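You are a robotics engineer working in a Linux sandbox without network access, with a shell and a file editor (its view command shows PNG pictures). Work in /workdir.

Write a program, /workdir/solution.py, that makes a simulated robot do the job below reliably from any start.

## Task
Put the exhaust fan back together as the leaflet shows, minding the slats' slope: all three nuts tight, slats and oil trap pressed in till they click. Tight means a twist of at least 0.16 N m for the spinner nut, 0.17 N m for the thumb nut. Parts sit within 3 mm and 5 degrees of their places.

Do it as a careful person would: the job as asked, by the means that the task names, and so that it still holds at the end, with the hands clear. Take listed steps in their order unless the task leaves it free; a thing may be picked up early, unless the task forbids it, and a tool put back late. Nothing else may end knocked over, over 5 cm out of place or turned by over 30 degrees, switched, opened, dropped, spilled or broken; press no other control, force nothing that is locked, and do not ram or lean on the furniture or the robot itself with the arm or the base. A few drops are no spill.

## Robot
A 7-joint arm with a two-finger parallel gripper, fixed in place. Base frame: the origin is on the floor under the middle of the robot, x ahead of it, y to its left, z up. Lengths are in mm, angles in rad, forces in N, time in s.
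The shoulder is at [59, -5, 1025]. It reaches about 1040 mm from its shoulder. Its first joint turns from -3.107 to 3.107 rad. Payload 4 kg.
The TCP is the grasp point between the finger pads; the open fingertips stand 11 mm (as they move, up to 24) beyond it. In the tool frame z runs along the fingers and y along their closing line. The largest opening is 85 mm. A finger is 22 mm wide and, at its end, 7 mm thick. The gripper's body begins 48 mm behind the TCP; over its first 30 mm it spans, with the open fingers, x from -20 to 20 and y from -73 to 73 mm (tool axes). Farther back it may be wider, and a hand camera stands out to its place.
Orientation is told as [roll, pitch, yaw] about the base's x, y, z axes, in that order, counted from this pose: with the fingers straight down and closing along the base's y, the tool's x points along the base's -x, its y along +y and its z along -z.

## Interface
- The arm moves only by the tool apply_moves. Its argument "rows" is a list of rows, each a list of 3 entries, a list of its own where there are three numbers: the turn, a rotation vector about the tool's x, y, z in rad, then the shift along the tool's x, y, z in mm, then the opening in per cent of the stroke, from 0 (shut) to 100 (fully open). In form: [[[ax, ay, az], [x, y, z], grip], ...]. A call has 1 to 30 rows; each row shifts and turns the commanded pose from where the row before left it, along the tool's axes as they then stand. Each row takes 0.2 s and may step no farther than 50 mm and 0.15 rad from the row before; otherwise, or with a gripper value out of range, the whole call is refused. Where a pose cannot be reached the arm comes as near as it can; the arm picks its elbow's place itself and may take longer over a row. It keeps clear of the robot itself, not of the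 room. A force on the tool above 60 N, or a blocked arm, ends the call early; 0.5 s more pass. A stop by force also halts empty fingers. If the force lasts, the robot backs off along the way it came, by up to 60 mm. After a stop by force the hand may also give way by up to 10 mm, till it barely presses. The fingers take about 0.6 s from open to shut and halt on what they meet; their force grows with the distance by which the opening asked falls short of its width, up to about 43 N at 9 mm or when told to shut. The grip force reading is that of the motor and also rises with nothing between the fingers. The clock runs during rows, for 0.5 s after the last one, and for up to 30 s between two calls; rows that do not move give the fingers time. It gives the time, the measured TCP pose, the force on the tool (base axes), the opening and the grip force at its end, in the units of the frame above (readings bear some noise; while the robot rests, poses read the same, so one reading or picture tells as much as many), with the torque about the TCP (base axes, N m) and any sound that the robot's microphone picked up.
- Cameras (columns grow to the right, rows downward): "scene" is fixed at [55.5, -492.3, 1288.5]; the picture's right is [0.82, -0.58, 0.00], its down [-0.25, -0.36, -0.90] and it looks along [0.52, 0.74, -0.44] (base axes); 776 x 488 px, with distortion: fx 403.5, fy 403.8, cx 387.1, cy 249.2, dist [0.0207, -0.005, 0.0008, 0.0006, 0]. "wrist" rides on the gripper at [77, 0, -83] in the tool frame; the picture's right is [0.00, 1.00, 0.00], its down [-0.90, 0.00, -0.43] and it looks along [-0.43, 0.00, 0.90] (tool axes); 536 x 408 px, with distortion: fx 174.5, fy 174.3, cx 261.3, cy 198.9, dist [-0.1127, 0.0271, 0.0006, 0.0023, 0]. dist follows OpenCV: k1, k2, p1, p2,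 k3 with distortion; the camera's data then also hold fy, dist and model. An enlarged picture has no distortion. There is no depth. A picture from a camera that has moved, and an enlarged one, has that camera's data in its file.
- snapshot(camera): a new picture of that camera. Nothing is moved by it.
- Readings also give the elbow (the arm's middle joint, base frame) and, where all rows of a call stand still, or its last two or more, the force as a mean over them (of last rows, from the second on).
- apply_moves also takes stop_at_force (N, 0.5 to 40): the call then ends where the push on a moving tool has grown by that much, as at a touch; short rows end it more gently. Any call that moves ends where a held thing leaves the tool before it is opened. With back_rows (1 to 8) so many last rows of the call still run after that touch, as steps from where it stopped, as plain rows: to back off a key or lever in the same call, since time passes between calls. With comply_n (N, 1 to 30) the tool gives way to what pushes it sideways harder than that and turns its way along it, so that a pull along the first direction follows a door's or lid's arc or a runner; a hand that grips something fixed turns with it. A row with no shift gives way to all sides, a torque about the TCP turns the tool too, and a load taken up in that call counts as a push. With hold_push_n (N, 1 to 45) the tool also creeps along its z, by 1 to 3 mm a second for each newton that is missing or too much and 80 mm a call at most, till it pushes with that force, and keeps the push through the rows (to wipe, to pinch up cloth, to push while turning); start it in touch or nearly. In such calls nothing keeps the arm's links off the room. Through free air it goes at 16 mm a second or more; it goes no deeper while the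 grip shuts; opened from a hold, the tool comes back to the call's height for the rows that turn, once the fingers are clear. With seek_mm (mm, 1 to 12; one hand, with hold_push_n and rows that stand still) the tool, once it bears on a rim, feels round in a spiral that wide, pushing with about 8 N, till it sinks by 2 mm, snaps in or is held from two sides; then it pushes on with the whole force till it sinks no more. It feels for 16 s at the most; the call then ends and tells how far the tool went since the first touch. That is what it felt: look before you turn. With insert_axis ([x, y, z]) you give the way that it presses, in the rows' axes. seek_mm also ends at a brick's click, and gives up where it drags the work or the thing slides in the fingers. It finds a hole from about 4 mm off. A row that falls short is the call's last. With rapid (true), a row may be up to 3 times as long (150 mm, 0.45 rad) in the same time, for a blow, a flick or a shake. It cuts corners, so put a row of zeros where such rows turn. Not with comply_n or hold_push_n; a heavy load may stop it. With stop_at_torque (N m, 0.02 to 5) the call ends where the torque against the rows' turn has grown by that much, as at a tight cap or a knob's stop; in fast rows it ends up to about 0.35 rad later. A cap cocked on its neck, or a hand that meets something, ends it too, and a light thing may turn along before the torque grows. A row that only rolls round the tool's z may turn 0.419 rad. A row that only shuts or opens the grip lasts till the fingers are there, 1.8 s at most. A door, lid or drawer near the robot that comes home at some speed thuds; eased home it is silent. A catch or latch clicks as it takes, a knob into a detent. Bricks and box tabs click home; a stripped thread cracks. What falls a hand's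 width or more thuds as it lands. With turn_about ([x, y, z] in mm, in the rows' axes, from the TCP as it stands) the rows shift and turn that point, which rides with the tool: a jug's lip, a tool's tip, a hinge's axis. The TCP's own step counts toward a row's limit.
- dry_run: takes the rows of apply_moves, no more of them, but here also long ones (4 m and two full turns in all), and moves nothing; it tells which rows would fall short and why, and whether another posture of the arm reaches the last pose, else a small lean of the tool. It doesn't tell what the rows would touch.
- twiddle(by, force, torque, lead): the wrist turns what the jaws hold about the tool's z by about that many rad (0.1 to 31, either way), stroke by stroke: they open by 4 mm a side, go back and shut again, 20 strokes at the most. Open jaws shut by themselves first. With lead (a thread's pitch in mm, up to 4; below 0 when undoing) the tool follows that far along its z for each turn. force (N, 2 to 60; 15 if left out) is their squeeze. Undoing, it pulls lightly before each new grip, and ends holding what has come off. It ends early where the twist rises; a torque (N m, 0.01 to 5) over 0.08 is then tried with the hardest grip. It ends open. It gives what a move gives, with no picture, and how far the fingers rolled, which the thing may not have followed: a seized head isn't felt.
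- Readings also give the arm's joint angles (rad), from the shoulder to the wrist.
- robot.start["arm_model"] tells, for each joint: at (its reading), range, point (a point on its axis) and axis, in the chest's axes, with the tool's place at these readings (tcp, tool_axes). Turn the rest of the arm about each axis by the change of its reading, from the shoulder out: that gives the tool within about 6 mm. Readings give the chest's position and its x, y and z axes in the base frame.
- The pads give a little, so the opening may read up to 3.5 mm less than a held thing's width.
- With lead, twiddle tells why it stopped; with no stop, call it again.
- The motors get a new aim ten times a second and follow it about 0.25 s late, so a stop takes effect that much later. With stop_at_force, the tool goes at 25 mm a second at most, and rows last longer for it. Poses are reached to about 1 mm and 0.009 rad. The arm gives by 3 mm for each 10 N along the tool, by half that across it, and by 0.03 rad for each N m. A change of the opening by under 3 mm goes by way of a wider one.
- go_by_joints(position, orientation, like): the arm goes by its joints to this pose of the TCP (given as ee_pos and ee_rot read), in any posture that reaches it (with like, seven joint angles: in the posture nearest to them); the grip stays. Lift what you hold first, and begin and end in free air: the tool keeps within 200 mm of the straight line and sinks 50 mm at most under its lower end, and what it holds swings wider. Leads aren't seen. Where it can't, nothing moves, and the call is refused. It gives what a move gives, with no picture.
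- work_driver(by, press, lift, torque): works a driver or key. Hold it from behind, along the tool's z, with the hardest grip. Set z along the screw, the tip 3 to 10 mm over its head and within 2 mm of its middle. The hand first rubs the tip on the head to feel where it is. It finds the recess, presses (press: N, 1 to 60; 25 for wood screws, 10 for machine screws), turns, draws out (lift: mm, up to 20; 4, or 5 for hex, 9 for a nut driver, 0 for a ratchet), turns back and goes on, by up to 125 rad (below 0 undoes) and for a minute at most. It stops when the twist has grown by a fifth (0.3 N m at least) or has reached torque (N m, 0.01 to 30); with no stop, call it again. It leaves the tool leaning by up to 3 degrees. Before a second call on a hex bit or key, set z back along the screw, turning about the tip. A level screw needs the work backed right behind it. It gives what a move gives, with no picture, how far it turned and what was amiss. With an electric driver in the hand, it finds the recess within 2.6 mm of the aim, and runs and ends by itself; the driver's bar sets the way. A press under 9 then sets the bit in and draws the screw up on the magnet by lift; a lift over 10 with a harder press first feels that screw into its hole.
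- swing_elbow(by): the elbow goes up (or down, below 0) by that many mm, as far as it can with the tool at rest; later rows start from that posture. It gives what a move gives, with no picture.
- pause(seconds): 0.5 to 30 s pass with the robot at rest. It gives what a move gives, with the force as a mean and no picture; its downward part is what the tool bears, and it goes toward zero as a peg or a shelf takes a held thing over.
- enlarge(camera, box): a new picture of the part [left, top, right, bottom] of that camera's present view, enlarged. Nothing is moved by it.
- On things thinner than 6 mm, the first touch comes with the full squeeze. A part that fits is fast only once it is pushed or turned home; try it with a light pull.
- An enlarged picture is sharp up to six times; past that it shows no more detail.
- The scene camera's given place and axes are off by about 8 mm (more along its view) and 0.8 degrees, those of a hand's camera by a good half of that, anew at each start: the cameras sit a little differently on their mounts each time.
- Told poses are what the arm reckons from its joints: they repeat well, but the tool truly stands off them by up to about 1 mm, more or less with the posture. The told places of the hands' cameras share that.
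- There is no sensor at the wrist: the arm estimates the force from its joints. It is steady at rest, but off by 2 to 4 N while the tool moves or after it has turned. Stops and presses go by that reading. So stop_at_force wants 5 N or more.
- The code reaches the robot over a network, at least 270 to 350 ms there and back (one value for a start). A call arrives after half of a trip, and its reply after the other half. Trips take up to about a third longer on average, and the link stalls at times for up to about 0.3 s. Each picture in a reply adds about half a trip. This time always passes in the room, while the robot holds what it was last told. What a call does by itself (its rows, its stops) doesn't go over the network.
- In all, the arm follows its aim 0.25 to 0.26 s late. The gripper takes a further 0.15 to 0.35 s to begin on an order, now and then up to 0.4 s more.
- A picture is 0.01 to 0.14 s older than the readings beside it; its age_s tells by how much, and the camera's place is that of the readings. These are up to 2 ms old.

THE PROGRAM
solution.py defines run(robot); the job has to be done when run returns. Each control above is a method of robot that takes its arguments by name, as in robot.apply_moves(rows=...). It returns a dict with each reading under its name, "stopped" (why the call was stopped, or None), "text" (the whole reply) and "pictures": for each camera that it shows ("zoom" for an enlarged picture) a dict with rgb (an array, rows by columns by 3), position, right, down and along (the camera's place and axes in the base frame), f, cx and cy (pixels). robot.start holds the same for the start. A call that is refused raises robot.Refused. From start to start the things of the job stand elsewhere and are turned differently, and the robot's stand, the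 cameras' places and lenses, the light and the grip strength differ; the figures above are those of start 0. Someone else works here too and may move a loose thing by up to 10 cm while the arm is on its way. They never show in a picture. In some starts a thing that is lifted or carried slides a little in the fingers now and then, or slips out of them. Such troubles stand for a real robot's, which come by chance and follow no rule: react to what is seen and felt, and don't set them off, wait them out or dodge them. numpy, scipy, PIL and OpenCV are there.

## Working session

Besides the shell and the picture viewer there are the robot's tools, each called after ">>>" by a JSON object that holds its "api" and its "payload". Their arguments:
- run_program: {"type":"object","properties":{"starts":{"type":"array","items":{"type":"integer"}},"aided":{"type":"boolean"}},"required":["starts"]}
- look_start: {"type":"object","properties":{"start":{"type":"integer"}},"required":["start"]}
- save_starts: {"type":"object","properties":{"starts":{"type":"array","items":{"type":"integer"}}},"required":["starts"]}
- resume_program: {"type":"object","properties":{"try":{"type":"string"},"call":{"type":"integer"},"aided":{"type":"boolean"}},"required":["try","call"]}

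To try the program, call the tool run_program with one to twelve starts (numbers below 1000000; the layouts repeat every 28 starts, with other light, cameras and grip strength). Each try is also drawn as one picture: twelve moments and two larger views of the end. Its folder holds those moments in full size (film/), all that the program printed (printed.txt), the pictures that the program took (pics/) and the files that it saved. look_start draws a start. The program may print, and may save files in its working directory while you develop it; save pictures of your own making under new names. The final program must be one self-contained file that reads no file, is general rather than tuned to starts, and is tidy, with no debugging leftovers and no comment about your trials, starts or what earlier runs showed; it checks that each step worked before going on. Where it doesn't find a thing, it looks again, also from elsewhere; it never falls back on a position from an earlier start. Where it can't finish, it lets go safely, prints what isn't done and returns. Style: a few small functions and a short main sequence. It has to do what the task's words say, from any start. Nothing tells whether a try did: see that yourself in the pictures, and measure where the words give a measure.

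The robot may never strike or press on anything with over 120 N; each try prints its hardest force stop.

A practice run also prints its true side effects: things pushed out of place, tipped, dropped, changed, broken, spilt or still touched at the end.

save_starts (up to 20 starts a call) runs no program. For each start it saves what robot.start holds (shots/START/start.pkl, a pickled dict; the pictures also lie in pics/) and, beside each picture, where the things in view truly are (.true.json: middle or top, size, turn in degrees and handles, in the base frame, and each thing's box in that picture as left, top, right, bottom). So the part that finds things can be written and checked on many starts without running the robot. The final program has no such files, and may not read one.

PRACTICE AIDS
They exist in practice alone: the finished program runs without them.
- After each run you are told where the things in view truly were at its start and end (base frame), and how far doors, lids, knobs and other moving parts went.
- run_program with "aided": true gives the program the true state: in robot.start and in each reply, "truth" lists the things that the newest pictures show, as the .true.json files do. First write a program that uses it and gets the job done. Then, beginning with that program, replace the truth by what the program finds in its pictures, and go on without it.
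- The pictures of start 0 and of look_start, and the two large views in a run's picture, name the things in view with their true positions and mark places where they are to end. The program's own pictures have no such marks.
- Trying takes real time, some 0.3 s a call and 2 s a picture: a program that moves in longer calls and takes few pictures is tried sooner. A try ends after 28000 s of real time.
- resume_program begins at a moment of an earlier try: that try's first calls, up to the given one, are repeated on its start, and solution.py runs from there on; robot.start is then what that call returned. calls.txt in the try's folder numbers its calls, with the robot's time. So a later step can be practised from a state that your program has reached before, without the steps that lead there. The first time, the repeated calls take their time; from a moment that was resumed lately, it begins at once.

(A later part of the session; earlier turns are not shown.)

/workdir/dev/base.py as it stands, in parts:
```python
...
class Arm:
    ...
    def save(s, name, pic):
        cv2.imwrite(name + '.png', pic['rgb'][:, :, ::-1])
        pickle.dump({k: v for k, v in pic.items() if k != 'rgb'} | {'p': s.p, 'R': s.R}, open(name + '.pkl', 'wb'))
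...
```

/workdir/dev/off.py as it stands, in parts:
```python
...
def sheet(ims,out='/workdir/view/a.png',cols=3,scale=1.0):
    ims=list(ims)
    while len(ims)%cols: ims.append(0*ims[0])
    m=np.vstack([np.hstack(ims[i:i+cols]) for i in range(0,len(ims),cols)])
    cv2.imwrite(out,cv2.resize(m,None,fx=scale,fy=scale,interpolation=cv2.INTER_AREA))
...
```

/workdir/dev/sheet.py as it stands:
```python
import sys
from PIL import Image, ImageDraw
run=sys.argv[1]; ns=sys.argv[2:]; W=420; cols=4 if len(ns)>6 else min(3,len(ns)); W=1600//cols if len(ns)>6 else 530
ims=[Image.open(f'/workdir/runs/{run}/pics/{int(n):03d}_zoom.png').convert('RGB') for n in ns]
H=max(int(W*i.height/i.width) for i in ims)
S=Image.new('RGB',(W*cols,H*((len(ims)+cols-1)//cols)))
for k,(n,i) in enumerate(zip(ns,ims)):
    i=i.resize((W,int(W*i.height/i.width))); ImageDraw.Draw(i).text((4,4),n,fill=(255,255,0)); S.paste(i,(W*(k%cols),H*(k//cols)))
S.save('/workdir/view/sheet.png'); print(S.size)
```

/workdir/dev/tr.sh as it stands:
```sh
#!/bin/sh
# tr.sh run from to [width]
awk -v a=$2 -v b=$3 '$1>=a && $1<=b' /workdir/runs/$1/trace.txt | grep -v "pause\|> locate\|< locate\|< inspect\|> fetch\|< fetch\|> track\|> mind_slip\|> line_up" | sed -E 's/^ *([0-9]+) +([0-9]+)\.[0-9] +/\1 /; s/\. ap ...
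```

>>> {"api": "resume_program", "payload": {"try": "030_start222", "call": 273, "aided": true}}

```text
start 222: the program ran to its end; ended at 1033 s after 151 calls; force stops 0; side effects: none; picture: runs/032_start222/film.png
truly, at the start (base frame, mm): fan housing middle [633.0, 158.0, 795.0], turned -87.0 degrees; shaft spacer middle [413.0, 504.0, 745.0], turned 119.0 degrees; fan rotor middle [702.0, -71.0, 757.0], turned -90.0 degrees; fibre washer middle [533.0, 646.0, 742.0], turned -34.0 degrees; louvre frame middle [640.0, 440.0, 752.0], turned -90.0 degrees; spinner nut middle [754.0, -276.0, 750.0], turned -16.0 degrees; thumb nut middle [450.0, 270.0, 747.0], turned 149.0 degrees; thumb nut middle [470.0, 446.0, 751.0], turned -125.0 degrees; louvre slat middle [428.0, -118.0, 760.0], turned -80.0 degrees; louvre slat middle [490.0, -110.0, 762.0], turned -90.0 degrees; louvre slat middle [527.0, -110.0, 762.0], turned -90.0 degrees; louvre slat middle [564.0, -110.0, 762.0], turned -90.0 degrees; louvre slat middle [601.0, -110.0, 762.0], turned -90.0 degrees; oil trap middle [610.0, -273.0, 762.0], turned 73.0 degrees; rotor tray middle [605.0, -110.0, 745.0], turned -90.0 degrees
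truly, at the end (base frame, mm): fan housing middle [633.0, 158.0, 795.0], turned -88.0 degrees; fan rotor middle [649.0, 159.0, 797.0], turned -61.0 degrees; louvre frame middle [648.0, 159.0, 833.0], turned -88.0 degrees; spinner nut middle [647.0, 159.0, 825.0], turned 64.0 degrees; thumb nut middle [450.0, 270.0, 747.0], turned 149.0 degrees; thumb nut middle [738.0, 253.0, 848.0], turned -106.0 degrees; louvre slat middle [428.0, -118.0, 760.0], turned -80.0 degrees; louvre slat middle [490.0, -110.0, 762.0], turned -90.0 degrees; louvre slat middle [527.0, -110.0, 762.0], turned -90.0 degrees; louvre slat middle [564.0, -110.0, 762.0], turned -90.0 degrees; louvre slat middle [601.0, -110.0, 762.0], turned -90.0 degrees; oil trap middle [610.0, -273.0, 762.0], turned 73.0 degrees; frame tray middle [591.0, 437.0, 746.0], turned -91.0 degrees; rotor tray middle [605.0, -110.0, 745.0], turned -90.0 degrees; fan leaflet middle [969.0, -107.0, 873.0], turned -90.0 degrees
t: 626.2
ee_pos: [740.9, 252.4, 882.4]
ee_rot: [0.0, 0.101, -2.85]
wrist_force: [1.0, 0.6, 1.4]
mean force: [0.36, 1.02, 9.34]
torque: [-0.15, 0.07, 0.11]
opening: 24.8
finger_force: 23.7
joint angles: [0.216, 1.211, -0.808, 0.459, 0.77, 1.503, -0.251]
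elbow: [444.9, 76.9, 1177.0]
joints allow a turn about the tool's z of: [2.793, -3.316]
chest position: [0.1, -0.2, 1024.7]
chest axes: [[1.0, 0.0, 0.0], [0.0, 1.0, 0.0], [0.0, 0.0, 1.0]]
stopped in row 10: the force on the tool changed by as much as was asked; the commanded pose now lies on the row's line, as far along as the tool got
Traceback (most recent call last):
  File "solution.py", line 1407, in run
    try: _run(_T.rec)
         ~~~~^^^^^^^^
  File "solution.py", line 1442, in _run
    screw(b,step,seat)
    ~~~~~^^^^^^^^^^^^^
  File "solution.py", line 1346, in g
    try: r=f(*a,**k)
           ~^^^^^^^^
  File "solution.py", line 1208, in screw
    if tighten(arm, nut, grip):
       ~~~~~~~^^^^^^^^^^^^^^^^
  File "solution.py", line 1439, in tg
    if k[0]>2: raise Lost('enough')
               ^^^^^^^^^^^^^^^^^^^^
<run_path>.Lost: enough

sim 1033 real 769 cpu 2 calls 151
```

```bash
cd /workdir; sh dev/tr.sh 032_start222 0 400 260 | sed 's/thumb nut/TN/g; s/(TN \[450.0 270.0 747.0\] 149.0 0)//; s/louvre frame/F/'
```

```text
0 pose <741.29 252.52 854.57 y16.7 l0.1> seat <738.15 252.82 841.12 y-87.8 l0.0>
1 TRUTH before seek [(F [648.0 159.0 833.0] -88.0 0)  (TN [740.0 253.0 858.0] -68.0 179)]
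2 . 5 {push_n: 8 eek_mm: 3} [738.6 251.8 872.1] F [0.45 1.02 6.21] Tz 0.16 op 24.8 [the tool went since the first touch: [-2.3 -0.7 -10.2] stop 5: it sank and bears again or is held from two sides
2 pose <739.15 252.08 844.28 y16.8 l0.5>
3 TRUTH after seek [(F [648.0 159.0 833.0] -88.0 0)  (TN [738.0 252.0 848.0] -66.0 180)]
3 > start_thread 
4 . 14 [738.8 251.8 872.2] F [-0.9 3.3 2.2] Tz 0.0 op 24.8 
5 . 24 [738.6 252.3 872.1] F [1.5 0.8 1.7] Tz 0.12 op 24.8 
5 > release 0
6 . 3 [738.6 252.2 872.2] F [1.32 0.92 1.45] Tz 0.1 op 36.7 
7 . 3 [738.6 252.3 872.2] F [1.48 1.04 1.24] Tz 0.12 op 36.7 
8 TRUTH after start [(F [648.0 159.0 833.0] -88.0 0)  (TN [739.0 253.0 848.0] -129.0 180)]
8 > screw TN <-91.00 94.00 100.30 y0.0 l0.0>
9 . 13 [734.5 251.5 870.4] F [1.55 0.59 -0.61] Tz 0.1 op 36.7 
10 . 14 [737.4 248.4 869.9] F [0.5 0.8 1.2] Tz 0.05 op 36.7 
11 . 3 [737.5 248.2 869.7] F [0.42 0.66 0.67] Tz 0.09 op 24.8 
12 . 26 [734.8 256.3 869.8] F [1.9 -1.2 0.1] Tz -0.14 op 24.5 
13 . 3 [734.8 256.3 869.8] F [1.71 -0.44 0.06] Tz -0.13 op 37.1 
14 TRUTH open [(F [648.0 159.0 833.0] -88.0 0)  (TN [738.0 253.0 848.0] 97.0 180)]
15 . 26 [737.9 248.2 870.1] F [0.5 0.0 1.1] Tz 0.0 op 36.7 
16 . 3 [737.9 248.1 870.3] F [0.43 -0.23 1.22] Tz -0.05 op 24.8 
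17 . 25 [735.2 256.1 870.4] F [0.6 0.2 0.2] Tz -0.03 op 24.8 
18 . 3 [735.1 256.1 870.4] F [1.01 -0.92 -0.94] Tz 0.0 op 36.7 
19 TRUTH open [(F [648.0 159.0 833.0] -88.0 0)  (TN [738.0 253.0 848.0] -40.0 180)]
20 . 26 [737.4 248.8 870.3] F [0.4 -0.2 0.9] Tz -0.06 op 36.7 
21 . 3 [737.7 248.5 870.7] F [0.06 0.55 1.75] Tz -0.06 op 24.8 
22 . 25 [735.1 256.1 870.6] F [0.7 -0.7 -0.5] Tz 0.0 op 24.8 
23 . 3 [735.2 256.1 870.6] F [1.07 -0.65 -1.15] Tz 0.02 op 36.0 
24 TRUTH open [(F [648.0 159.0 833.0] -88.0 0)  (TN [738.0 253.0 848.0] -175.0 180)]
25 . 25 [737.4 248.6 870.3] F [0.8 1.4 1.7] Tz 0.06 op 36.0 
26 . 3 [737.6 248.3 870.5] F [0.82 2.0 1.65] Tz 0.03 op 24.8 
27 . 25 [735.0 255.9 870.5] F [-0.1 -0.3 2.4] Tz 0.09 op 24.8 
28 . 3 [734.6 256.2 870.1] F [1.08 -0.53 0.77] Tz 0.12 op 36.0 
29 TRUTH open [(F [648.0 159.0 833.0] -88.0 0)  (TN [738.0 253.0 848.0] 49.0 180)]
30 . 25 [737.5 248.9 870.7] F [2.2 0.1 0.8] Tz 0.09 op 36.0 
31 . 3 [737.5 248.6 870.6] F [1.72 0.32 0.84] Tz 0.04 op 24.8 
32 . 26 [735.2 256.1 870.5] F [0.8 0.2 2.7] Tz 0.11 op 24.8 
33 . 3 [735.0 255.9 869.7] F [1.23 0.36 0.69] Tz 0.09 op 36.4 
34 TRUTH open [(F [648.0 159.0 833.0] -88.0 0)  (TN [738.0 253.0 848.0] -89.0 180)]
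35 . 25 [737.8 248.6 870.0] F [1.0 0.5 0.1] Tz 0.12 op 36.0 
36 . 3 [737.9 248.3 869.9] F [1.17 0.1 0.29] Tz 0.1 op 24.8 
37 . 25 [734.9 255.9 870.3] F [0.0 0.4 -2.0] Tz 0.01 op 24.8 
38 . 3 [734.8 256.2 870.3] F [-0.33 0.56 -2.24] Tz 0.0 op 36.4 
39 TRUTH open [(F [648.0 159.0 833.0] -88.0 0)  (TN [738.0 253.0 848.0] 134.0 180)]
40 . 26 [737.6 248.9 870.4] F [0.1 0.0 0.6] Tz -0.05 op 36.4 
41 . 3 [737.8 248.2 870.3] F [0.41 0.07 1.5] Tz -0.07 op 24.8 
42 . 26 [735.0 256.5 870.7] F [1.3 -1.2 2.8] Tz 0.07 op 24.8 
43 . 3 [734.8 256.5 870.4] F [1.61 -0.13 0.23] Tz -0.17 op 36.4 
44 TRUTH open [(F [648.0 159.0 833.0] -88.0 0)  (TN [738.0 253.0 848.0] -4.0 180)]
45 . 26 [737.5 248.6 870.2] F [-0.5 0.0 0.8] Tz 0.15 op 36.4 
46 . 3 [737.6 248.7 870.6] F [-0.46 0.75 0.69] Tz 0.07 op 24.8 
47 . 26 [735.2 255.8 870.8] F [2.1 -0.7 2.9] Tz -0.1 op 24.8 
48 . 3 [734.9 256.0 870.3] F [2.24 0.06 0.96] Tz -0.08 op 36.4 
49 TRUTH open [(F [648.0 159.0 833.0] -88.0 0)  (TN [738.0 253.0 848.0] -137.0 180)]
50 . 26 [737.8 248.7 869.8] F [0.3 -0.2 0.2] Tz 0.03 op 36.4 
51 . 3 [737.9 248.5 870.1] F [0.56 -0.46 0.44] Tz 0.06 op 24.8 
52 . 26 [735.0 256.4 870.6] F [2.9 0.2 0.6] Tz -0.18 op 24.8 
53 . 3 [735.0 256.4 870.6] F [2.24 0.64 0.29] Tz -0.15 op 36.4 
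54 TRUTH open [(F [648.0 159.0 833.0] -88.0 0)  (TN [738.0 253.0 848.0] 86.0 180)]
55 . 26 [737.4 248.7 869.5] F [-0.3 1.1 -0.2] Tz -0.13 op 36.4 
56 . 3 [737.8 248.8 871.2] F [0.31 0.87 1.37] Tz -0.14 op 24.8 
57 . 25 [734.7 255.6 870.9] F [1.8 0.0 2.9] Tz -0.1 op 24.8 
58 . 3 [734.8 256.2 870.1] F [1.33 -0.09 0.68] Tz -0.14 op 36.4 
59 TRUTH open [(F [648.0 159.0 833.0] -88.0 0)  (TN [737.0 253.0 848.0] -51.0 180)]
60 . 26 [737.8 248.9 870.0] F [0.4 0.1 1.0] Tz 0.03 op 36.4 
61 . 3 [737.9 248.7 869.9] F [0.27 0.81 1.21] Tz 0.04 op 24.8 
62 . 26 [735.4 255.9 870.1] F [0.6 -0.4 -0.7] Tz 0.22 op 24.8 
63 . 3 [735.4 255.9 870.1] F [0.53 -0.32 -0.48] Tz 0.16 op 36.0 
64 TRUTH open [(F [648.0 159.0 833.0] -88.0 0)  (TN [738.0 253.0 848.0] 171.0 180)]
65 . 25 [737.6 248.6 869.7] F [0.7 0.0 0.7] Tz -0.05 op 36.0 
66 . 3 [737.9 248.4 870.1] F [1.04 0.54 0.5] Tz 0.12 op 24.8 
67 . 25 [735.8 256.1 870.3] F [0.2 0.7 2.6] Tz -0.34 op 24.8 
68 . 3 [735.5 255.6 869.8] F [1.3 -0.03 0.52] Tz -0.2 op 37.1 
69 TRUTH open [(F [648.0 159.0 833.0] -88.0 0)  (TN [739.0 253.0 848.0] 33.0 180)]
70 . 26 [737.9 248.8 870.8] F [0.2 0.8 -0.2] Tz 0.05 op 37.1 
71 . 3 [738.0 248.5 870.8] F [-0.36 1.55 -0.03] Tz -0.05 op 24.5 
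72 . 25 [734.9 256.0 870.6] F [1.4 -0.6 2.9] Tz 0.04 op 24.5 
73 . 3 [734.9 255.9 869.8] F [0.72 -0.53 1.18] Tz 0.04 op 36.7 
74 TRUTH open [(F [648.0 159.0 833.0] -88.0 0)  (TN [738.0 253.0 848.0] -106.0 180)]
75 . 26 [737.8 248.7 870.1] F [0.9 0.7 2.0] Tz 0.01 op 36.7 
76 . 3 [737.9 248.5 870.1] F [0.36 0.17 1.43] Tz -0.07 op 24.1 
77 . 25 [734.6 256.7 870.4] F [2.1 0.0 -0.3] Tz -0.13 op 23.0 
78 . 3 [734.7 256.4 870.4] F [2.08 0.11 -1.01] Tz -0.13 op 36.7 
79 TRUTH open [(F [648.0 159.0 833.0] -88.0 0)  (TN [738.0 253.0 848.0] 110.0 180)]
80 . 26 [737.5 248.6 870.1] F [1.0 2.5 0.7] Tz 0.12 op 36.7 
81 . 3 [737.5 248.6 870.2] F [0.3 2.4 0.76] Tz 0.05 op 23.0 
82 . 25 [735.3 255.7 870.4] F [1.5 -1.0 -0.2] Tz 0.09 op 23.0 
83 . 3 [735.1 255.9 870.4] F [1.61 -0.44 -0.37] Tz 0.06 op 36.7 
84 TRUTH open [(F [648.0 159.0 833.0] -88.0 0)  (TN [738.0 253.0 848.0] -26.0 180)]
85 . 26 [737.6 248.7 870.2] F [-0.2 1.9 0.1] Tz -0.03 op 36.7 
86 . 3 [737.9 248.4 870.0] F [0.36 0.82 0.66] Tz 0.03 op 23.0 
87 . 25 [734.9 256.1 870.4] F [1.9 -1.1 -0.1] Tz -0.04 op 23.0 
88 . 3 [734.9 256.1 870.4] F [1.98 -0.37 -0.45] Tz -0.04 op 36.7 
89 TRUTH open [(F [648.0 159.0 833.0] -88.0 0)  (TN [738.0 253.0 848.0] -161.0 180)]
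90 . 19 [735.2 249.5 870.4] F [1.2 -0.2 0.2] Tz 0.05 op 36.7 
91 . 3 [735.4 249.5 870.4] F [2.13 0.07 -0.05] Tz 0.08 op 24.1 
92 . 3 [735.2 249.2 870.4] F [1.71 0.97 0.34] Tz -0.15 op 24.1 
93 . 3 [735.2 249.8 870.3] F [1.47 0.41 -0.21] Tz -0.12 op 24.1 
94 . 3 [735.3 249.4 870.3] F [0.18 0.16 0.63] Tz -0.08 op 24.1 
95 . 3 [734.3 249.9 870.1] F [2.48 -0.05 0.73] Tz 0.19 op 24.1 
96 . 3 [734.3 249.9 870.0] F [1.3 0.23 -0.23] Tz 0.01 op 24.1 
97 . 3 [734.3 250.5 870.3] F [0.53 0.62 -1.25] Tz 0.01 op 24.1 
98 . 3 [734.5 251.3 870.3] F [1.96 0.44 0.14] Tz 0.11 op 24.1 
99 . 3 [734.7 251.0 870.3] F [1.54 1.66 0.82] Tz 0.04 op 24.1 
100 . 3 [734.0 251.3 870.4] F [-0.09 0.87 -0.75] Tz 0.05 op 24.1 
101 . 3 [734.0 251.2 870.3] F [0.91 0.34 0.24] Tz 0.02 op 24.1 
102 . 3 [734.2 252.1 870.7] F [1.36 -0.56 0.35] Tz 0.01 op 24.1 
103 . 3 [734.1 252.0 870.4] F [1.58 -0.11 0.14] Tz -0.02 op 24.1 
104 . 3 [734.0 252.5 870.4] F [1.54 0.33 0.16] Tz 0.08 op 24.1 
105 . 3 [734.1 252.5 870.4] F [1.43 -0.88 0.82] Tz 0.03 op 24.1 
106 . 3 [734.0 253.3 870.3] F [2.11 -0.07 -0.18] Tz 0.06 op 24.1 
107 . 3 [733.9 253.4 870.3] F [1.85 -0.22 -0.32] Tz 0.0 op 24.1 
108 . 3 [734.0 253.6 870.4] F [0.89 0.8 0.11] Tz 0.16 op 24.1 
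108 < tighten False 
109 . 3 [734.0 253.5 870.4] F [0.79 0.88 0.16] Tz 0.1 op 36.0 
110 TRUTH open [(F [648.0 159.0 833.0] -88.0 0)  (TN [738.0 253.0 848.0] 141.0 180)]
111 . 19 [737.8 248.3 870.1] F [0.0 1.8 0.9] Tz -0.02 op 36.0 
112 . 3 [737.9 248.1 870.1] F [0.43 1.4 -0.05] Tz -0.03 op 24.8 
113 . 25 [735.0 256.2 870.1] F [1.0 0.0 0.7] Tz -0.02 op 24.8 
114 . 3 [735.0 256.0 870.2] F [1.1 0.2 0.87] Tz -0.05 op 36.0 
115 TRUTH open [(F [648.0 159.0 833.0] -88.0 0)  (TN [738.0 253.0 848.0] 5.0 180)]
116 . 26 [737.9 248.8 870.3] F [-0.5 1.2 0.1] Tz -0.21 op 36.0 
117 . 3 [738.1 248.6 870.6] F [-0.26 1.47 -0.59] Tz -0.19 op 24.8 
118 . 25 [734.7 255.9 870.7] F [1.6 -1.0 3.0] Tz 0.04 op 24.8 
119 . 3 [734.9 255.7 869.5] F [1.89 -0.64 1.11] Tz -0.08 op 36.0 
120 TRUTH open [(F [648.0 159.0 833.0] -88.0 0)  (TN [738.0 253.0 848.0] -131.0 180)]
121 . 19 [735.8 249.6 870.2] F [1.3 1.3 -0.7] Tz 0.03 op 36.0 
122 . 3 [735.7 249.6 869.9] F [2.18 1.14 -0.4] Tz 0.06 op 24.8 
123 . 3 [735.4 249.3 870.3] F [0.7 -0.66 -0.83] Tz -0.11 op 24.8 
124 . 3 [735.2 249.6 870.1] F [0.35 1.46 -0.97] Tz 0.0 op 24.8 
125 . 3 [735.1 250.2 870.4] F [0.69 0.68 -0.49] Tz 0.03 op 24.8 
126 . 3 [734.9 250.5 870.7] F [2.64 0.58 0.28] Tz 0.12 op 24.8 
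127 . 3 [735.0 250.4 870.2] F [2.06 0.29 -0.05] Tz 0.06 op 24.8 
128 . 3 [734.9 250.9 870.1] F [2.0 0.16 -0.38] Tz 0.01 op 24.8 
129 . 3 [734.3 250.5 870.2] F [2.37 -0.27 -0.5] Tz -0.03 op 24.8 
130 . 3 [734.3 251.2 870.4] F [1.27 -0.05 -0.38] Tz 0.0 op 24.8 
131 . 3 [734.2 251.5 870.2] F [1.1 0.53 -0.14] Tz -0.06 op 24.8 
132 . 3 [734.2 251.8 870.9] F [0.54 -0.16 0.49] Tz -0.02 op 24.8 
133 . 3 [734.2 252.0 870.4] F [1.48 0.38 -0.77] Tz -0.11 op 24.8 
134 . 3 [734.0 252.0 870.0] F [2.37 0.06 -0.49] Tz -0.02 op 24.8 
135 . 3 [734.0 252.6 869.9] F [2.29 -0.52 0.31] Tz 0.16 op 24.8 
136 . 3 [734.1 252.9 870.0] F [1.44 0.21 0.27] Tz 0.08 op 24.8 
137 . 3 [734.1 253.0 870.0] F [1.4 0.67 0.58] Tz 0.07 op 24.8 
138 . 3 [734.2 253.0 870.0] F [1.07 -0.16 -1.03] Tz 0.12 op 24.8 
139 . 3 [734.3 253.5 870.0] F [1.09 -0.63 -0.42] Tz 0.15 op 24.8 
139 < tighten False 
140 . 3 [734.3 253.5 870.0] F [0.94 -0.4 -0.71] Tz 0.15 op 37.1 
141 TRUTH open [(F [648.0 159.0 833.0] -88.0 0)  (TN [738.0 253.0 848.0] 170.0 180)]
142 . 19 [737.7 248.5 870.3] F [1.2 1.3 0.6] Tz -0.01 op 37.1 
143 . 3 [737.7 248.4 870.4] F [0.9 1.42 0.81] Tz -0.04 op 24.8 
144 . 25 [735.1 255.6 870.5] F [1.5 0.4 0.2] Tz -0.03 op 24.5 
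145 . 3 [735.1 255.6 870.5] F [1.62 0.76 -0.24] Tz -0.08 op 36.7 
146 TRUTH open [(F [648.0 159.0 833.0] -88.0 0)  (TN [738.0 253.0 848.0] 32.0 180)]
147 . 26 [737.9 248.5 870.2] F [-0.1 -0.3 0.4] Tz 0.17 op 36.7 
148 . 3 [737.9 248.6 870.6] F [-0.02 -0.68 0.62] Tz 0.12 op 24.5 
149 . 25 [735.0 255.6 870.5] F [2.5 -3.7 3.9] Tz 0.11 op 24.5 
150 . 3 [734.6 256.1 870.1] F [1.9 -1.18 1.07] Tz -0.04 op 36.7 
151 TRUTH open [(F [648.0 159.0 833.0] -88.0 0)  (TN [738.0 253.0 848.0] -106.0 180)]
```

```bash
cd /workdir; cat dev/off.py | head -60; cat src/c_shapes.py; sed -n 140,260p src/e_eye.py
```

```text
import os
os.environ['OMP_NUM_THREADS']=os.environ['OPENBLAS_NUM_THREADS']='1'
import glob,pickle,sys,os,time
for f in sorted(glob.glob('/workdir/src/[a-z]_*.py')): exec(compile(open(f).read(),f,'exec'))
from scipy.optimize import least_squares
np.set_printoptions(precision=2,suppress=True,linewidth=200)
class E0: leeway={}
WH={}
KIND={'shaft spacer':SPACER,'fibre washer':WASHER,'fan rotor':ROTOR,'spinner nut':SPINNER,'thumb nut':THUMB_NUT,'louvre slat':SLAT,'oil trap':TRAP,'louvre frame':FRAME}
def kept(path):
    pic,told,mount,op=pickle.load(open(path+'.pkl','rb')); e=E0(); e.told=told; e.mount=mount
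    c=os.path.dirname(path)+'/cal.pkl'
    e.white=np.array([1,1,.92])
    if os.path.exists(c):
        H,_,e.mount=pickle.load(open(c,'rb'))
        if c not in WH:
            p2=pickle.load(open(os.path.dirname(path)+'/cal2.pkl','rb'))[0]; v=View(e,p2,camera_pose(p2)@inv(told),op); W=np.median(v.colours(v.pixels(apply(H,HOUSING.core))[None])[0],0); WH[c]=W/W[1]
        e.white=WH[c]
    return View(e,pic,camera_pose(pic)@inv(told),op)
def draw(view,items,label='',gain=1.0):
    im=np.ascontiguousarray(np.clip(view.image[:,:,::-1]*gain,0,255).astype(np.uint8))
    for k,(shape,pose) in enumerate(items):
        E=shape.seen_from(pose,place(view.camera)); E=E[view.shows(E[:,0])]
        for u in view.pixels(E[:,0]): cv2.circle(im,tuple((u*16).astype(int)),10,[(0,255,0),(0,0,255),(255,255,0),(255,0,255)][k%4],-1,cv2.LINE_AA,4)
    im=cv2.copyMakeBorder(im,0,max(0,410-im.shape[0]),0,max(0,538-im.shape[1]),0)[:410,:538].copy()
    cv2.putText(im,label,(3,16),0,0.55,(0,255,255),1,cv2.LINE_AA)
    return im
def sheet(ims,out='/workdir/view/a.png',cols=3,scale=1.0):
    ims=list(ims)
    while len(ims)%cols: ims.append(0*ims[0])
    m=np.vstack([np.hstack(ims[i:i+cols]) for i in range(0,len(ims),cols)])
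    cv2.imwrite(out,cv2.resize(m,None,fx=scale,fy=scale,interpolation=cv2.INTER_AREA))
def log(run):
    out=[]
    with open(f'/workdir/runs/{run}/log.pkl','rb') as f:
        while True:
            try: out.append(pickle.load(f))
            except Exception: return out
exec(open('/workdir/dev/lay.py').read())
S15=(0,3,5,6,10,12,19,22,23,24,25,27)
def tpose(t): return shift(*t['centre'][:2],t['foot_top_z'][0])@turn(z=np.radians(t['yaw']))
def closeups(s,name=None,run='015'):
    D=f'/workdir/runs/{run}_start{s}/'
    for i,t in enumerate(pickle.load(open(D+'things.pkl','rb'))):
        fs=sorted(glob.glob(D+f'p{i}_?.pkl'))
        if fs and (name is None or name in t['name']): yield t,[kept(f[:-4]) for f in fs]
def survey15(s,run='015'): return [kept(f[:-4]) for f in sorted(glob.glob(f'/workdir/runs/{run}_start{s}/sv?.pkl'))]
def crop(v,sh,P,label,size=190):
    im=draw(v,[]); c=v.pixels(apply(P,sh.middle)); r=max(30,sh.radius*1.3*v.focal/norm(place(P)-place(v.camera))); k=size/2/r
    M=np.array([[k,0,size/2-k*c[0]],[0,k,size/2-k*c[1]]]); im=cv2.warpAffine(im,M,(size,size))
    for u in v.pixels(sh.seen_from(P,place(v.camera))[:,0]): cv2.circle(im,tuple(((M@[*u,1])*16).astype(int)),8,(0,255,0),-1,cv2.LINE_AA,4)
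    cv2.putText(im,label,(3,14),0,0.45,(0,255,255),1,cv2.LINE_AA); return im
SH={s.name:s for s in (HOUSING,POCKET,SPACER,ROTOR,WASHER,SPINNER,FRAME,THUMB_NUT,SLAT,TRAP)}
def rpose(r):
    roll,pitch,yaw=r['ee_rot']; return shift(*r['ee_pos'])@turn(z=yaw)@turn(y=pitch)@turn(x=roll)@turn(y=pi)
def fits(run):
    out=[]
    with open(f'/workdir/runs/{run}/fits.pkl','rb') as f:
        while True:
            try: out.append(pickle.load(f))

# ---------------------------------------------------------------- shapes

def line(a, b, gap=3.0):
    """Points along an edge, each with the edge's direction."""
    a, b = np.array(a, float), np.array(b, float)
    count = max(1, int(norm(b - a) / gap))
    return np.array([[a + (b - a) * (i + 1) / (count + 1), (b - a) / norm(b - a)] for i in range(count)])


def circle(radius, z, x=0.0, y=0.0, count=40):
    return np.array([[[x + radius * np.cos(a), y + radius * np.sin(a), z], [-np.sin(a), np.cos(a), 0]]
                     for a in np.arange(count) * 2 * pi / count])


def rectangle(half_x, half_y, z, x=0.0, y=0.0, gap=3.0):
    corners = [(x + i * half_x, y + j * half_y, z) for i, j in ((-1, -1), (1, -1), (1, 1), (-1, 1))]
    return np.concatenate([line(corners[k - 1], corners[k], gap) for k in range(4)])


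class Solid:
    """A convex body, given by its bounding planes and the points along its edges."""

    def __init__(self, planes, edges):
        self.planes, self.edges = np.array(planes, float), np.concatenate(edges)

    def at(self, pose):
        return Solid(self.planes @ inv(pose), [moved(pose, self.edges)])

    def distance(self, points):
        return (points @ self.planes[:, :3].T + self.planes[:, 3]).max(axis=-1)

    def hides(self, points, eye, margin=-0.25):
        """Which of the points lie in the solid or behind it, seen from the eye."""
        out = points @ self.planes[:, :3].T + self.planes[:, 3] - margin
        rate = (eye - points) @ self.planes[:, :3].T + 1e-9
        enter = np.where(rate < 0, -out / rate, 0).max(axis=1)
        leave = np.where(rate > 0, -out / rate, 1).min(axis=1)
        return np.maximum(enter, 0) < np.minimum(leave, 1)


def moved(pose, edges):
    return np.stack([apply(pose, edges[:, 0]), edges[:, 1] @ pose[:3, :3].T], axis=1)


def block(half_x, half_y, low, high, x=0.0, y=0.0, gap=3.0):
    planes = [[1, 0, 0, -x - half_x], [-1, 0, 0, x - half_x], [0, 1, 0, -y - half_y], [0, -1, 0, y - half_y],
              [0, 0, 1, -high], [0, 0, -1, low]]
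    posts = [line((x + i, y + j, low), (x + i, y + j, high), gap)
             for i in (-half_x, half_x) for j in (-half_y, half_y)]
    return Solid(planes, [rectangle(half_x, half_y, z, x, y, gap) for z in (low, high)] + posts)


def drum(radius, low, high, x=0.0, y=0.0):
    sides = [[np.cos(a), np.sin(a), 0, -radius - x * np.cos(a) - y * np.sin(a)] for a in np.arange(24) * pi / 12]
    return Solid(sides + [[0, 0, 1, -high], [0, 0, -1, low]], [circle(radius, z, x, y) for z in (low, high)])


@cache
def gripper(opening):
    """The pads, the fingers' links and the gripper's body, in the tool frame."""
    tip, inner = fingertip(opening), opening / 2
    solids = [block(20, 45, -78, -48, gap=8), block(14, 70, -90, -48, gap=8), block(30, 40, -95, -78, gap=8),
              block(38, 42, -140, -95, gap=8)]
    for side in (-1, 1):
        solids += [block(11, 3.7, tip - 38, tip, y=side * (inner + 3.7)),
                   block(8, 4, tip - 38, tip - 12, y=side * (inner + 11), gap=6),
                   block(19.5, 10, -48, tip - 38, y=side * (inner + 11), gap=8),
                   block(14, 10, -48, tip - 44, y=side * (inner + 28), gap=8)]
    return solids



class Shape:
    """A part, with its origin under its middle. A camera knows it by its edges, and by the colour at its core
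    (least and most hue, saturation and brightness). rolls are the ways in which it may lie. Pictures of it reach
    as far as field; that is made wider where the edges only roughly match the part. A true fit scores over sure."""

    def __init__(self, name, solids, edges, core, colour, rolls=(0,), rounded=False, field=None, sure=0.4):
        self.name, self.solids, self.core, self.colour = name, solids, core[:, 0], colour
        self.rounded, self.sure = rounded, sure
        self.edges = np.random.default_rng(0).permutation(np.concatenate(edges))
        self.hull = np.concatenate([solid.edges[:, 0] for solid in solids])
        self.middle = np.array([0, 0, self.hull[:, 2].max() / 2])
        self.radius = norm(self.hull - self.middle, axis=1).max()
        self.field = field or 0.9 * self.radius + 20
        self.stances = [raised(turn(x=roll), -apply(turn(x=roll), self.hull)[:, 2].min()) for roll in rolls]

    def hides(self, pose, points, eye, margin=-0.25):
        points, eye = apply(inv(pose), points), apply(inv(pose), eye)
        return np.any([solid.hides(points, eye, margin) for solid in self.solids], axis=0)

    def seen_from(self, pose, eye, count=None):
        """The edges that the part doesn't hide itself, and the flanks of a round one."""
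        edges = self.edges[:count]
        if self.rounded:
            x, y, _ = apply(inv(pose), eye)
            radius, _, height = self.solids[0].edges[:, 0].max(axis=0)
            flanks = np.concatenate([line((0, side, 0), (0, side, height), radius / 7) for side in (-radius, radius)])
            edges = np.concatenate([edges, moved(turn(z=np.arctan2(y, x)), flanks)])
        edges = moved(pose, edges)
        return edges[~self.hides(pose, edges[:, 0], eye)]

def nudged(pose, change):
    """The pose shifted, and turned about its own origin, along the base's axes."""
    return shift(*place(pose) + change[:3]) @ turn(*change[3:]) @ shift(*-place(pose)) @ pose


def difference(pose, other):
    return np.r_[place(pose) - place(other), rotvec(pose @ inv(other))]


def edge_equations(shape, pose, view, reach):
    """Linear equations, in pixels, for the change of the part's pose and of the camera's mount."""
    edges = view.visible(shape, pose)
    if len(edges) == 0:
        return np.zeros((0, 14))
    normals, contrast = view.nearest_edges(edges, reach)
    sight = edges[:, 0] - place(view.camera)
    normals *= view.focal / norm(sight, axis=1, keepdims=True)
    axes = view.camera[:3, :3]
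    return np.c_[normals, np.cross(edges[:, 0] - place(pose), normals), -normals @ axes,
                 -np.cross(sight, normals) @ axes, -(normals * sight).sum(axis=1), np.clip((contrast - 2) / 6, 0, 1)]


def refine(shape, guess, views, spread, reaches=(2, 1, 0.5, 0.5), mount_spread=(0,) * 6):
    """Draws the shape's edges onto those of the pictures; gives how well they agree (up to 1), and its pose."""
    pose, spread = guess, np.r_[spread, mount_spread] + 1e-7
    for reach in reaches:
        table = np.concatenate([edge_equations(shape, pose, view, reach) for view in views])
        slopes, misses, trust = table[:, :12] * spread, table[:, 12], table[:, 13]
        prior = np.r_[difference(guess, pose), np.zeros(6)] / spread
        change = np.zeros(12)
        for scale in 0.4 + reach * np.array([4, 2, 1, 0.7, 0.7]):
            weights = trust / (1 + ((misses - slopes @ change) / scale) ** 2) ** 2
            change = np.linalg.solve(slopes.T * weights @ slopes + np.eye(12), slopes.T * weights @ misses + prior)
        change *= spread
        pose = nudged(pose, change[:6])
        views[0].eye.mount = views[0].eye.mount @ shift(*change[6:9]) @ turn(*change[9:])
    likeness = np.mean([view.likeness(view.visible(shape, pose)) for view in views])
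    return (likeness + np.sum(trust * (abs(misses) < 1.2)) / max(len(trust), 20)) / 2, pose



def sightings(shape, view, table):
    """Rough poses on the table at which the picture may show the part, each with a score."""
    mask, eye = view.coloured(shape), place(view.camera)
    pitch = 3 if mask.sum() > 12000 else 2
    rays = view.rays(pitch * np.argwhere(mask[::pitch, ::pitch])[:, ::-1])
    found = []
    for stance in shape.stances:
        count = 1 if shape.rounded and stance[2, 2] > 0.99 else int(np.clip(1.4 * shape.radius, 16, 120))
        level = eye + rays * (table + 2 + apply(stance, shape.core[0])[2] - eye[2]) / rays[:, 2:]
        for pose in (turn(z=2 * pi * k / count) @ stance for k in range(count)):
            core = apply(pose, shape.core)
            spots = level - core[0]
            for point in core[:0:-1]:
                spots = spots[sample(mask, view.pixels(spots + point)[None])[0] > 0] if len(spots) else spots
            if len(spots):
                edges = shape.seen_from(pose, eye - spots.mean(axis=0), count=200)
                spots = spots[np.argsort(-view.likeness(edges[:30], spots))[:150]]
                scored = zip(view.likeness(edges, spots), spots)
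                found += distinct(shape, [(score, shift(*spot) @ pose) for score, spot in scored if score > 0.25])
    return found


def apart(shape, pose, other):
    return norm(apply(pose, shape.middle) - apply(other, shape.middle))


def distinct(shape, scored, count=8, distance=20, angle=pi):
    """The best of the scored poses, leaving out those that are near a better one."""
    poses = np.array([pose for _, pose in scored]).reshape(-1, 4, 4)
    scores, middles = np.array([score for score, _ in scored]), poses @ np.r_[shape.middle, 1]
    kept, left = [], np.argsort(-scores)
    while len(left) and len(kept) < count:
        kept.append(scored[left[0]])
        left = left[(norm(middles[left] - middles[left[0]], axis=1) > distance)
                    | (norm((poses[left] - poses[left[0]])[:, :3, :3], axis=(1, 2)) > 1.4 * angle)]
    return kept


def identify(shape, views, level, floor):
    """The parts of this shape that the views show lying at about that level, the surest first, each with its score.
    floor gives the height of the table or tray under a pose; a fit that sinks into it is of a mirror image."""
    def fit(guess, tilt=0.15, rise=4.0):
        return refine(shape, guess, views, [4, 4, rise, tilt, tilt, 0.1], reaches=(4, 3, 2, 1, 0.5))

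    rough = [pair for view in views for pair in sightings(shape, view, level)]
    fitted = [fit(guess) for _, guess in distinct(shape, rough, count=20, distance=8, angle=0.35)]
    twins = [np.eye(4), turn(z=pi)] + [BLADE @ turn(z=pi) @ inv(BLADE)] * (shape is SLAT)
    found = []
    for score, pose in distinct(shape, fitted, count=5, distance=18):
        if shape is TRAP:
            pose = max(pose, pose @ turn(z=pi), key=lambda either: hollowness(either, views))
        elif not shape.rounded:
            score, pose = best([fit(pose @ twin) for twin in twins])
        lean, yaw = lean_and_yaw(pose)
        if norm(lean) < (0.45 if shape in NUTS else 2 / shape.radius):
            flat = shift(*place(pose)) @ turn(z=yaw)
            fits = [fit(flat, tilt=0)] + [fit(shift(x, y, floor(flat) - flat[2, 3]) @ flat, tilt=0, rise=0.02)
                                          for x in (-3, 0, 3) for y in (-3, 0, 3)]
            pose = best([pair for pair in fits if pair[1][2, 3] > floor(flat) - 1.5])[1]
        found.append((score, pose))
    return [(score, pose) for score, pose in found if score > max(shape.sure, 0.5 if pose[2, 2] > 0.9 else 0.6)]


def best(scored):
    return max(scored, key=lambda pair: pair[0])


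def hollowness(pose, views):
    """Above 0 if the oil trap's +y face shows inner walls, below 0 if it is smooth, 0 if it isn't seen."""
    spreads = []
    for view in views:
        for z in range(3, 30, 2):
            row = apply(pose, line((-23, 10.8, z), (23, 10.8, z), gap=1)[:, 0])
            if not TRAP.hides(pose, row + 4 * pose[:3, 2], place(view.camera)).any() and view.shows(row).all():
                red = np.log(view.colours(view.pixels(row)[None])[0, :, 0] + 5)
                spreads.append(abs(red[3:] - red[:-3]).max())
    return np.mean(spreads) - 0.2 if len(spreads) > 3 else 0.0
```

```bash
cd /workdir; python3 dev/sheet.py 030_start222 058 060 063 068 076 079 081 083 085 088 090 092
```

```text
(1600, 912)
```

View /workdir/view/sheet.png

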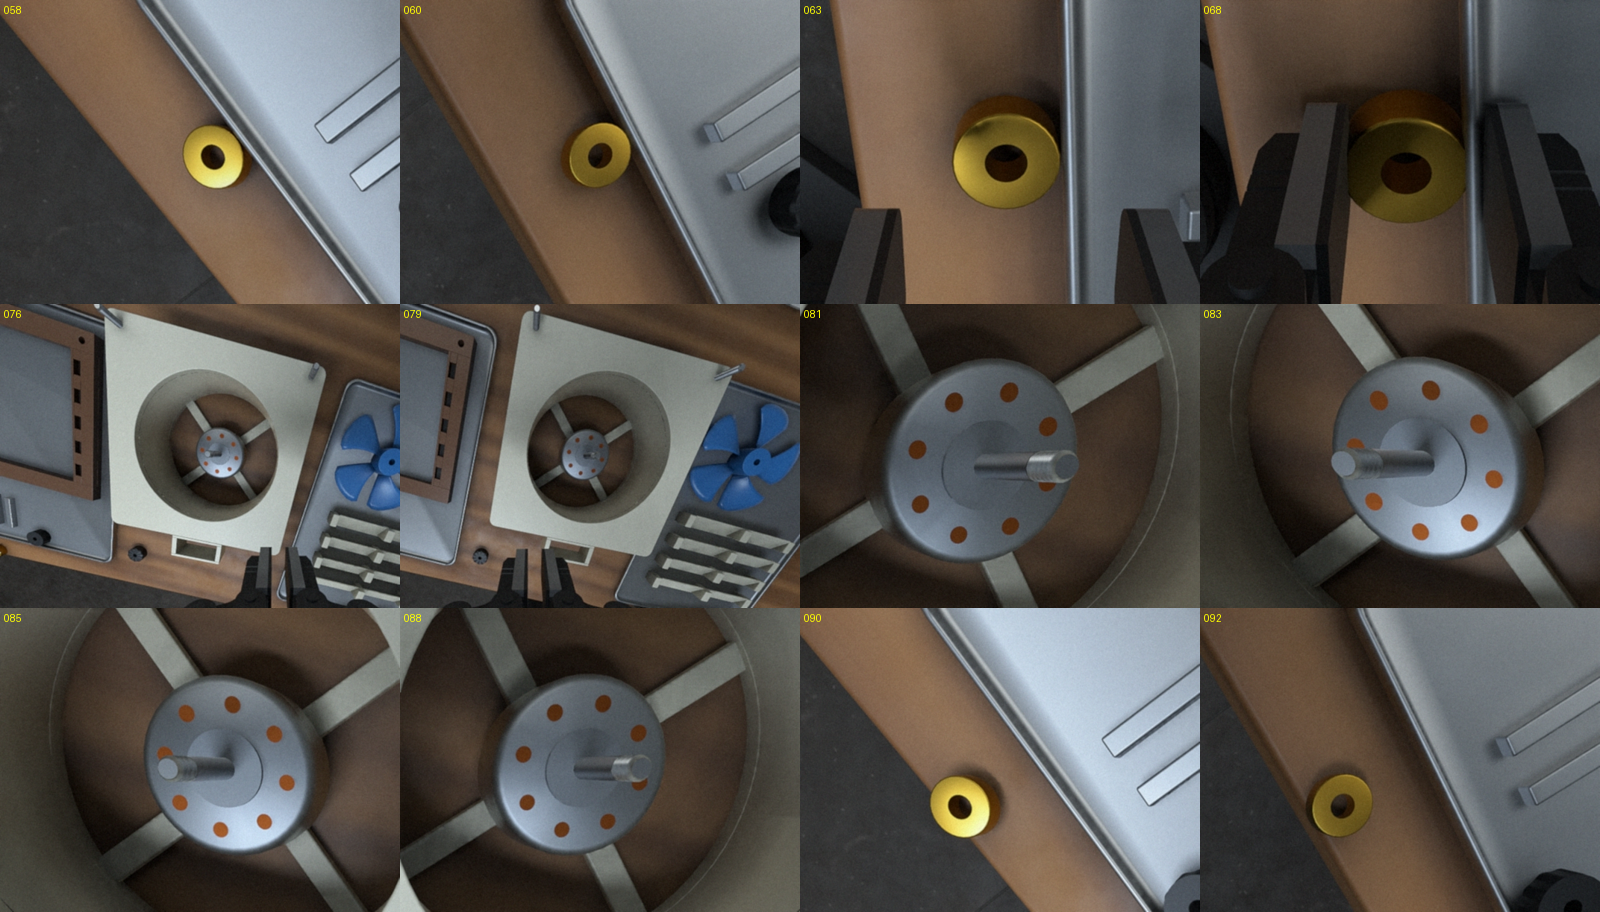

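```bash
cd /workdir; for s in 212 213 215 216 218 219; do echo "== $s"; cat runs/030_start$s/printed.txt; ls runs/030_start$s/pics | grep zoom.png | sed 's/_.*//' | sort -n | tr '\n' ' '; echo; done; python3 - <<'E'
import glob
from PIL import Image, ImageDraw
for run,a,b in (('212',20,90),):
    fs=sorted(glob.glob(f'/workdir/runs/030_start{run}/pics/*_zoom.png'),key=lambda f:int(f.split('/')[-1].split('_')[0]))[a+22:b+22]
    W,H=190,145; S=Image.new('RGB',(W*10,H*7))
    for k,f in enumerate(fs):
        i=Image.open(f).convert('RGB').resize((W,H),Image.LANCZOS); ImageDraw.Draw(i).text((3,3),f.split('/')[-1].split('_')[0],fill=(255,255,0)); S.paste(i,(W*(k%10),H*(k//10)))
    S.save('/workdir/view/sheet.png')
E
```

```text
== 212
Trouble: the fingers don't get down round the washer.
Trouble: the nut is not between the fingers.
Trouble: the thumb nut is no longer where it was.
The fan is together.
004 007 009 012 014 017 019 022 024 027 029 032 034 037 039 042 044 047 049 052 054 057 059 062 067 071 072 083 085 087 090 092 094 097 101 105 106 116 118 120 123 125 127 130 138 140 142 148 153 154 162 164 166 168 170 173 175 179 183 184 241 243 245 247 250 252 254 256 303 305 307 309 311 313 315 320 323 324 333 335 338 340 342 344 346 350 352 354 359 362 363 481 484 486 488 490 492 494 496 498 502 505 506 606 608 610 612 614 616 618 622 630 632 635 639 643 644 653 655 657 659 661 663 665 669 674 675 683 685 687 689 691 693 695 699 702 703 712 714 716 718 720 723 725 729 733 734 741 743 745 747 749 751 753 757 760 761 771 773 775 777 779 781 783 787 790 791 792 805 807 809 811 
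== 213
Trouble: the fingers don't get down round the spacer.
Trouble: the fingers don't get down round the spacer.
The fan is together.
004 007 009 012 014 017 019 022 024 027 029 032 034 037 039 042 044 047 049 052 054 057 059 062 069 072 074 082 084 086 091 095 096 105 107 109 111 114 116 118 123 126 127 138 140 142 144 146 149 151 157 160 161 171 173 175 178 180 182 184 189 192 193 253 256 258 260 262 264 266 270 274 275 282 283 293 295 297 299 301 303 305 310 313 314 374 376 378 381 383 385 387 391 394 395 477 479 481 484 486 488 490 494 498 499 508 511 513 515 517 519 521 525 528 529 538 540 542 545 547 549 551 555 558 559 568 570 572 574 576 578 581 585 588 589 596 598 600 602 604 606 608 612 615 616 625 627 629 631 633 635 637 641 644 645 646 658 660 662 664 
== 215
Trouble: the washer is no longer where it was.
The fan is together.
003 006 008 011 013 016 018 021 023 026 028 031 033 036 038 041 043 046 048 051 053 056 058 061 066 069 071 082 084 086 089 091 093 096 100 104 105 113 115 118 120 122 124 127 131 133 136 138 141 143 146 148 150 152 154 156 159 161 163 165 168 170 172 177 181 182 192 194 196 198 200 202 205 209 212 213 272 274 276 278 280 282 284 289 292 293 302 305 307 309 311 313 315 319 322 323 480 482 484 486 488 490 492 497 500 501 627 629 631 633 635 637 639 643 646 647 656 658 661 663 665 667 669 673 676 677 686 688 690 692 694 696 698 702 706 707 716 718 720 722 724 726 728 732 735 736 745 747 749 751 754 756 758 762 765 766 775 777 779 781 783 785 787 791 795 796 797 809 811 813 815 
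== 216
Trouble: the frame is no longer where it was.
Trouble: the oil trap can't be fitted as it is held.
The fan is together.
003 006 008 011 013 016 018 021 023 026 028 031 033 036 038 041 043 046 048 051 053 056 058 061 066 070 071 082 084 086 089 091 093 096 100 104 105 113 115 117 120 122 124 126 132 136 137 145 147 149 151 153 156 158 162 166 167 227 230 232 234 236 238 240 245 247 249 253 256 257 267 269 271 273 275 278 280 284 287 288 421 423 425 427 429 431 433 438 445 447 449 453 456 457 585 587 589 591 593 595 597 601 604 606 615 617 619 621 623 625 627 631 634 635 644 647 649 651 653 655 657 661 664 665 673 675 677 679 681 683 685 690 693 694 703 705 707 709 711 713 715 719 722 723 732 734 737 739 741 743 745 749 756 758 760 762 764 766 768 770 772 776 779 781 782 795 797 799 801 
== 218
Trouble: the fingers don't get down round the washer.
The fan is together.
003 006 008 011 013 016 018 021 023 026 028 031 033 036 038 041 043 046 048 051 053 056 058 061 066 069 071 079 082 084 086 089 091 093 098 102 103 111 113 115 118 120 122 125 133 135 137 143 146 147 157 160 162 164 166 168 171 175 178 179 245 247 249 251 253 255 257 262 265 266 276 278 280 282 284 286 288 293 296 297 379 382 384 386 388 390 392 396 399 400 467 469 471 473 475 477 479 483 488 489 498 500 502 504 506 508 510 515 518 519 526 528 530 532 534 536 538 542 546 547 554 556 558 560 562 564 566 570 573 574 580 583 585 587 589 591 593 597 604 606 608 613 616 617 624 626 628 630 632 634 636 640 643 644 645 657 659 661 663 
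== 219
Trouble: the washer can't be fitted as it is held.
Trouble: the fingers missed the thumb nut.
The fan is together.
004 007 009 012 014 017 019 022 024 027 029 032 034 037 039 042 044 047 049 052 054 057 059 062 067 071 072 083 085 087 090 092 094 097 101 105 106 116 119 121 123 125 128 130 136 144 146 148 151 153 155 157 160 162 164 166 172 176 177 185 188 190 192 194 196 199 203 206 207 273 275 277 279 281 283 285 290 293 294 301 303 305 307 310 312 314 318 321 322 387 389 391 393 395 397 399 406 409 411 415 418 419 485 487 489 492 494 496 498 502 505 506 513 515 517 519 522 524 526 530 533 534 543 545 547 549 551 553 556 560 563 564 573 575 577 579 581 583 585 589 593 594 601 603 605 607 609 611 613 617 620 621 629 632 634 636 638 640 642 646 649 650 651 662 664 666 669 
```

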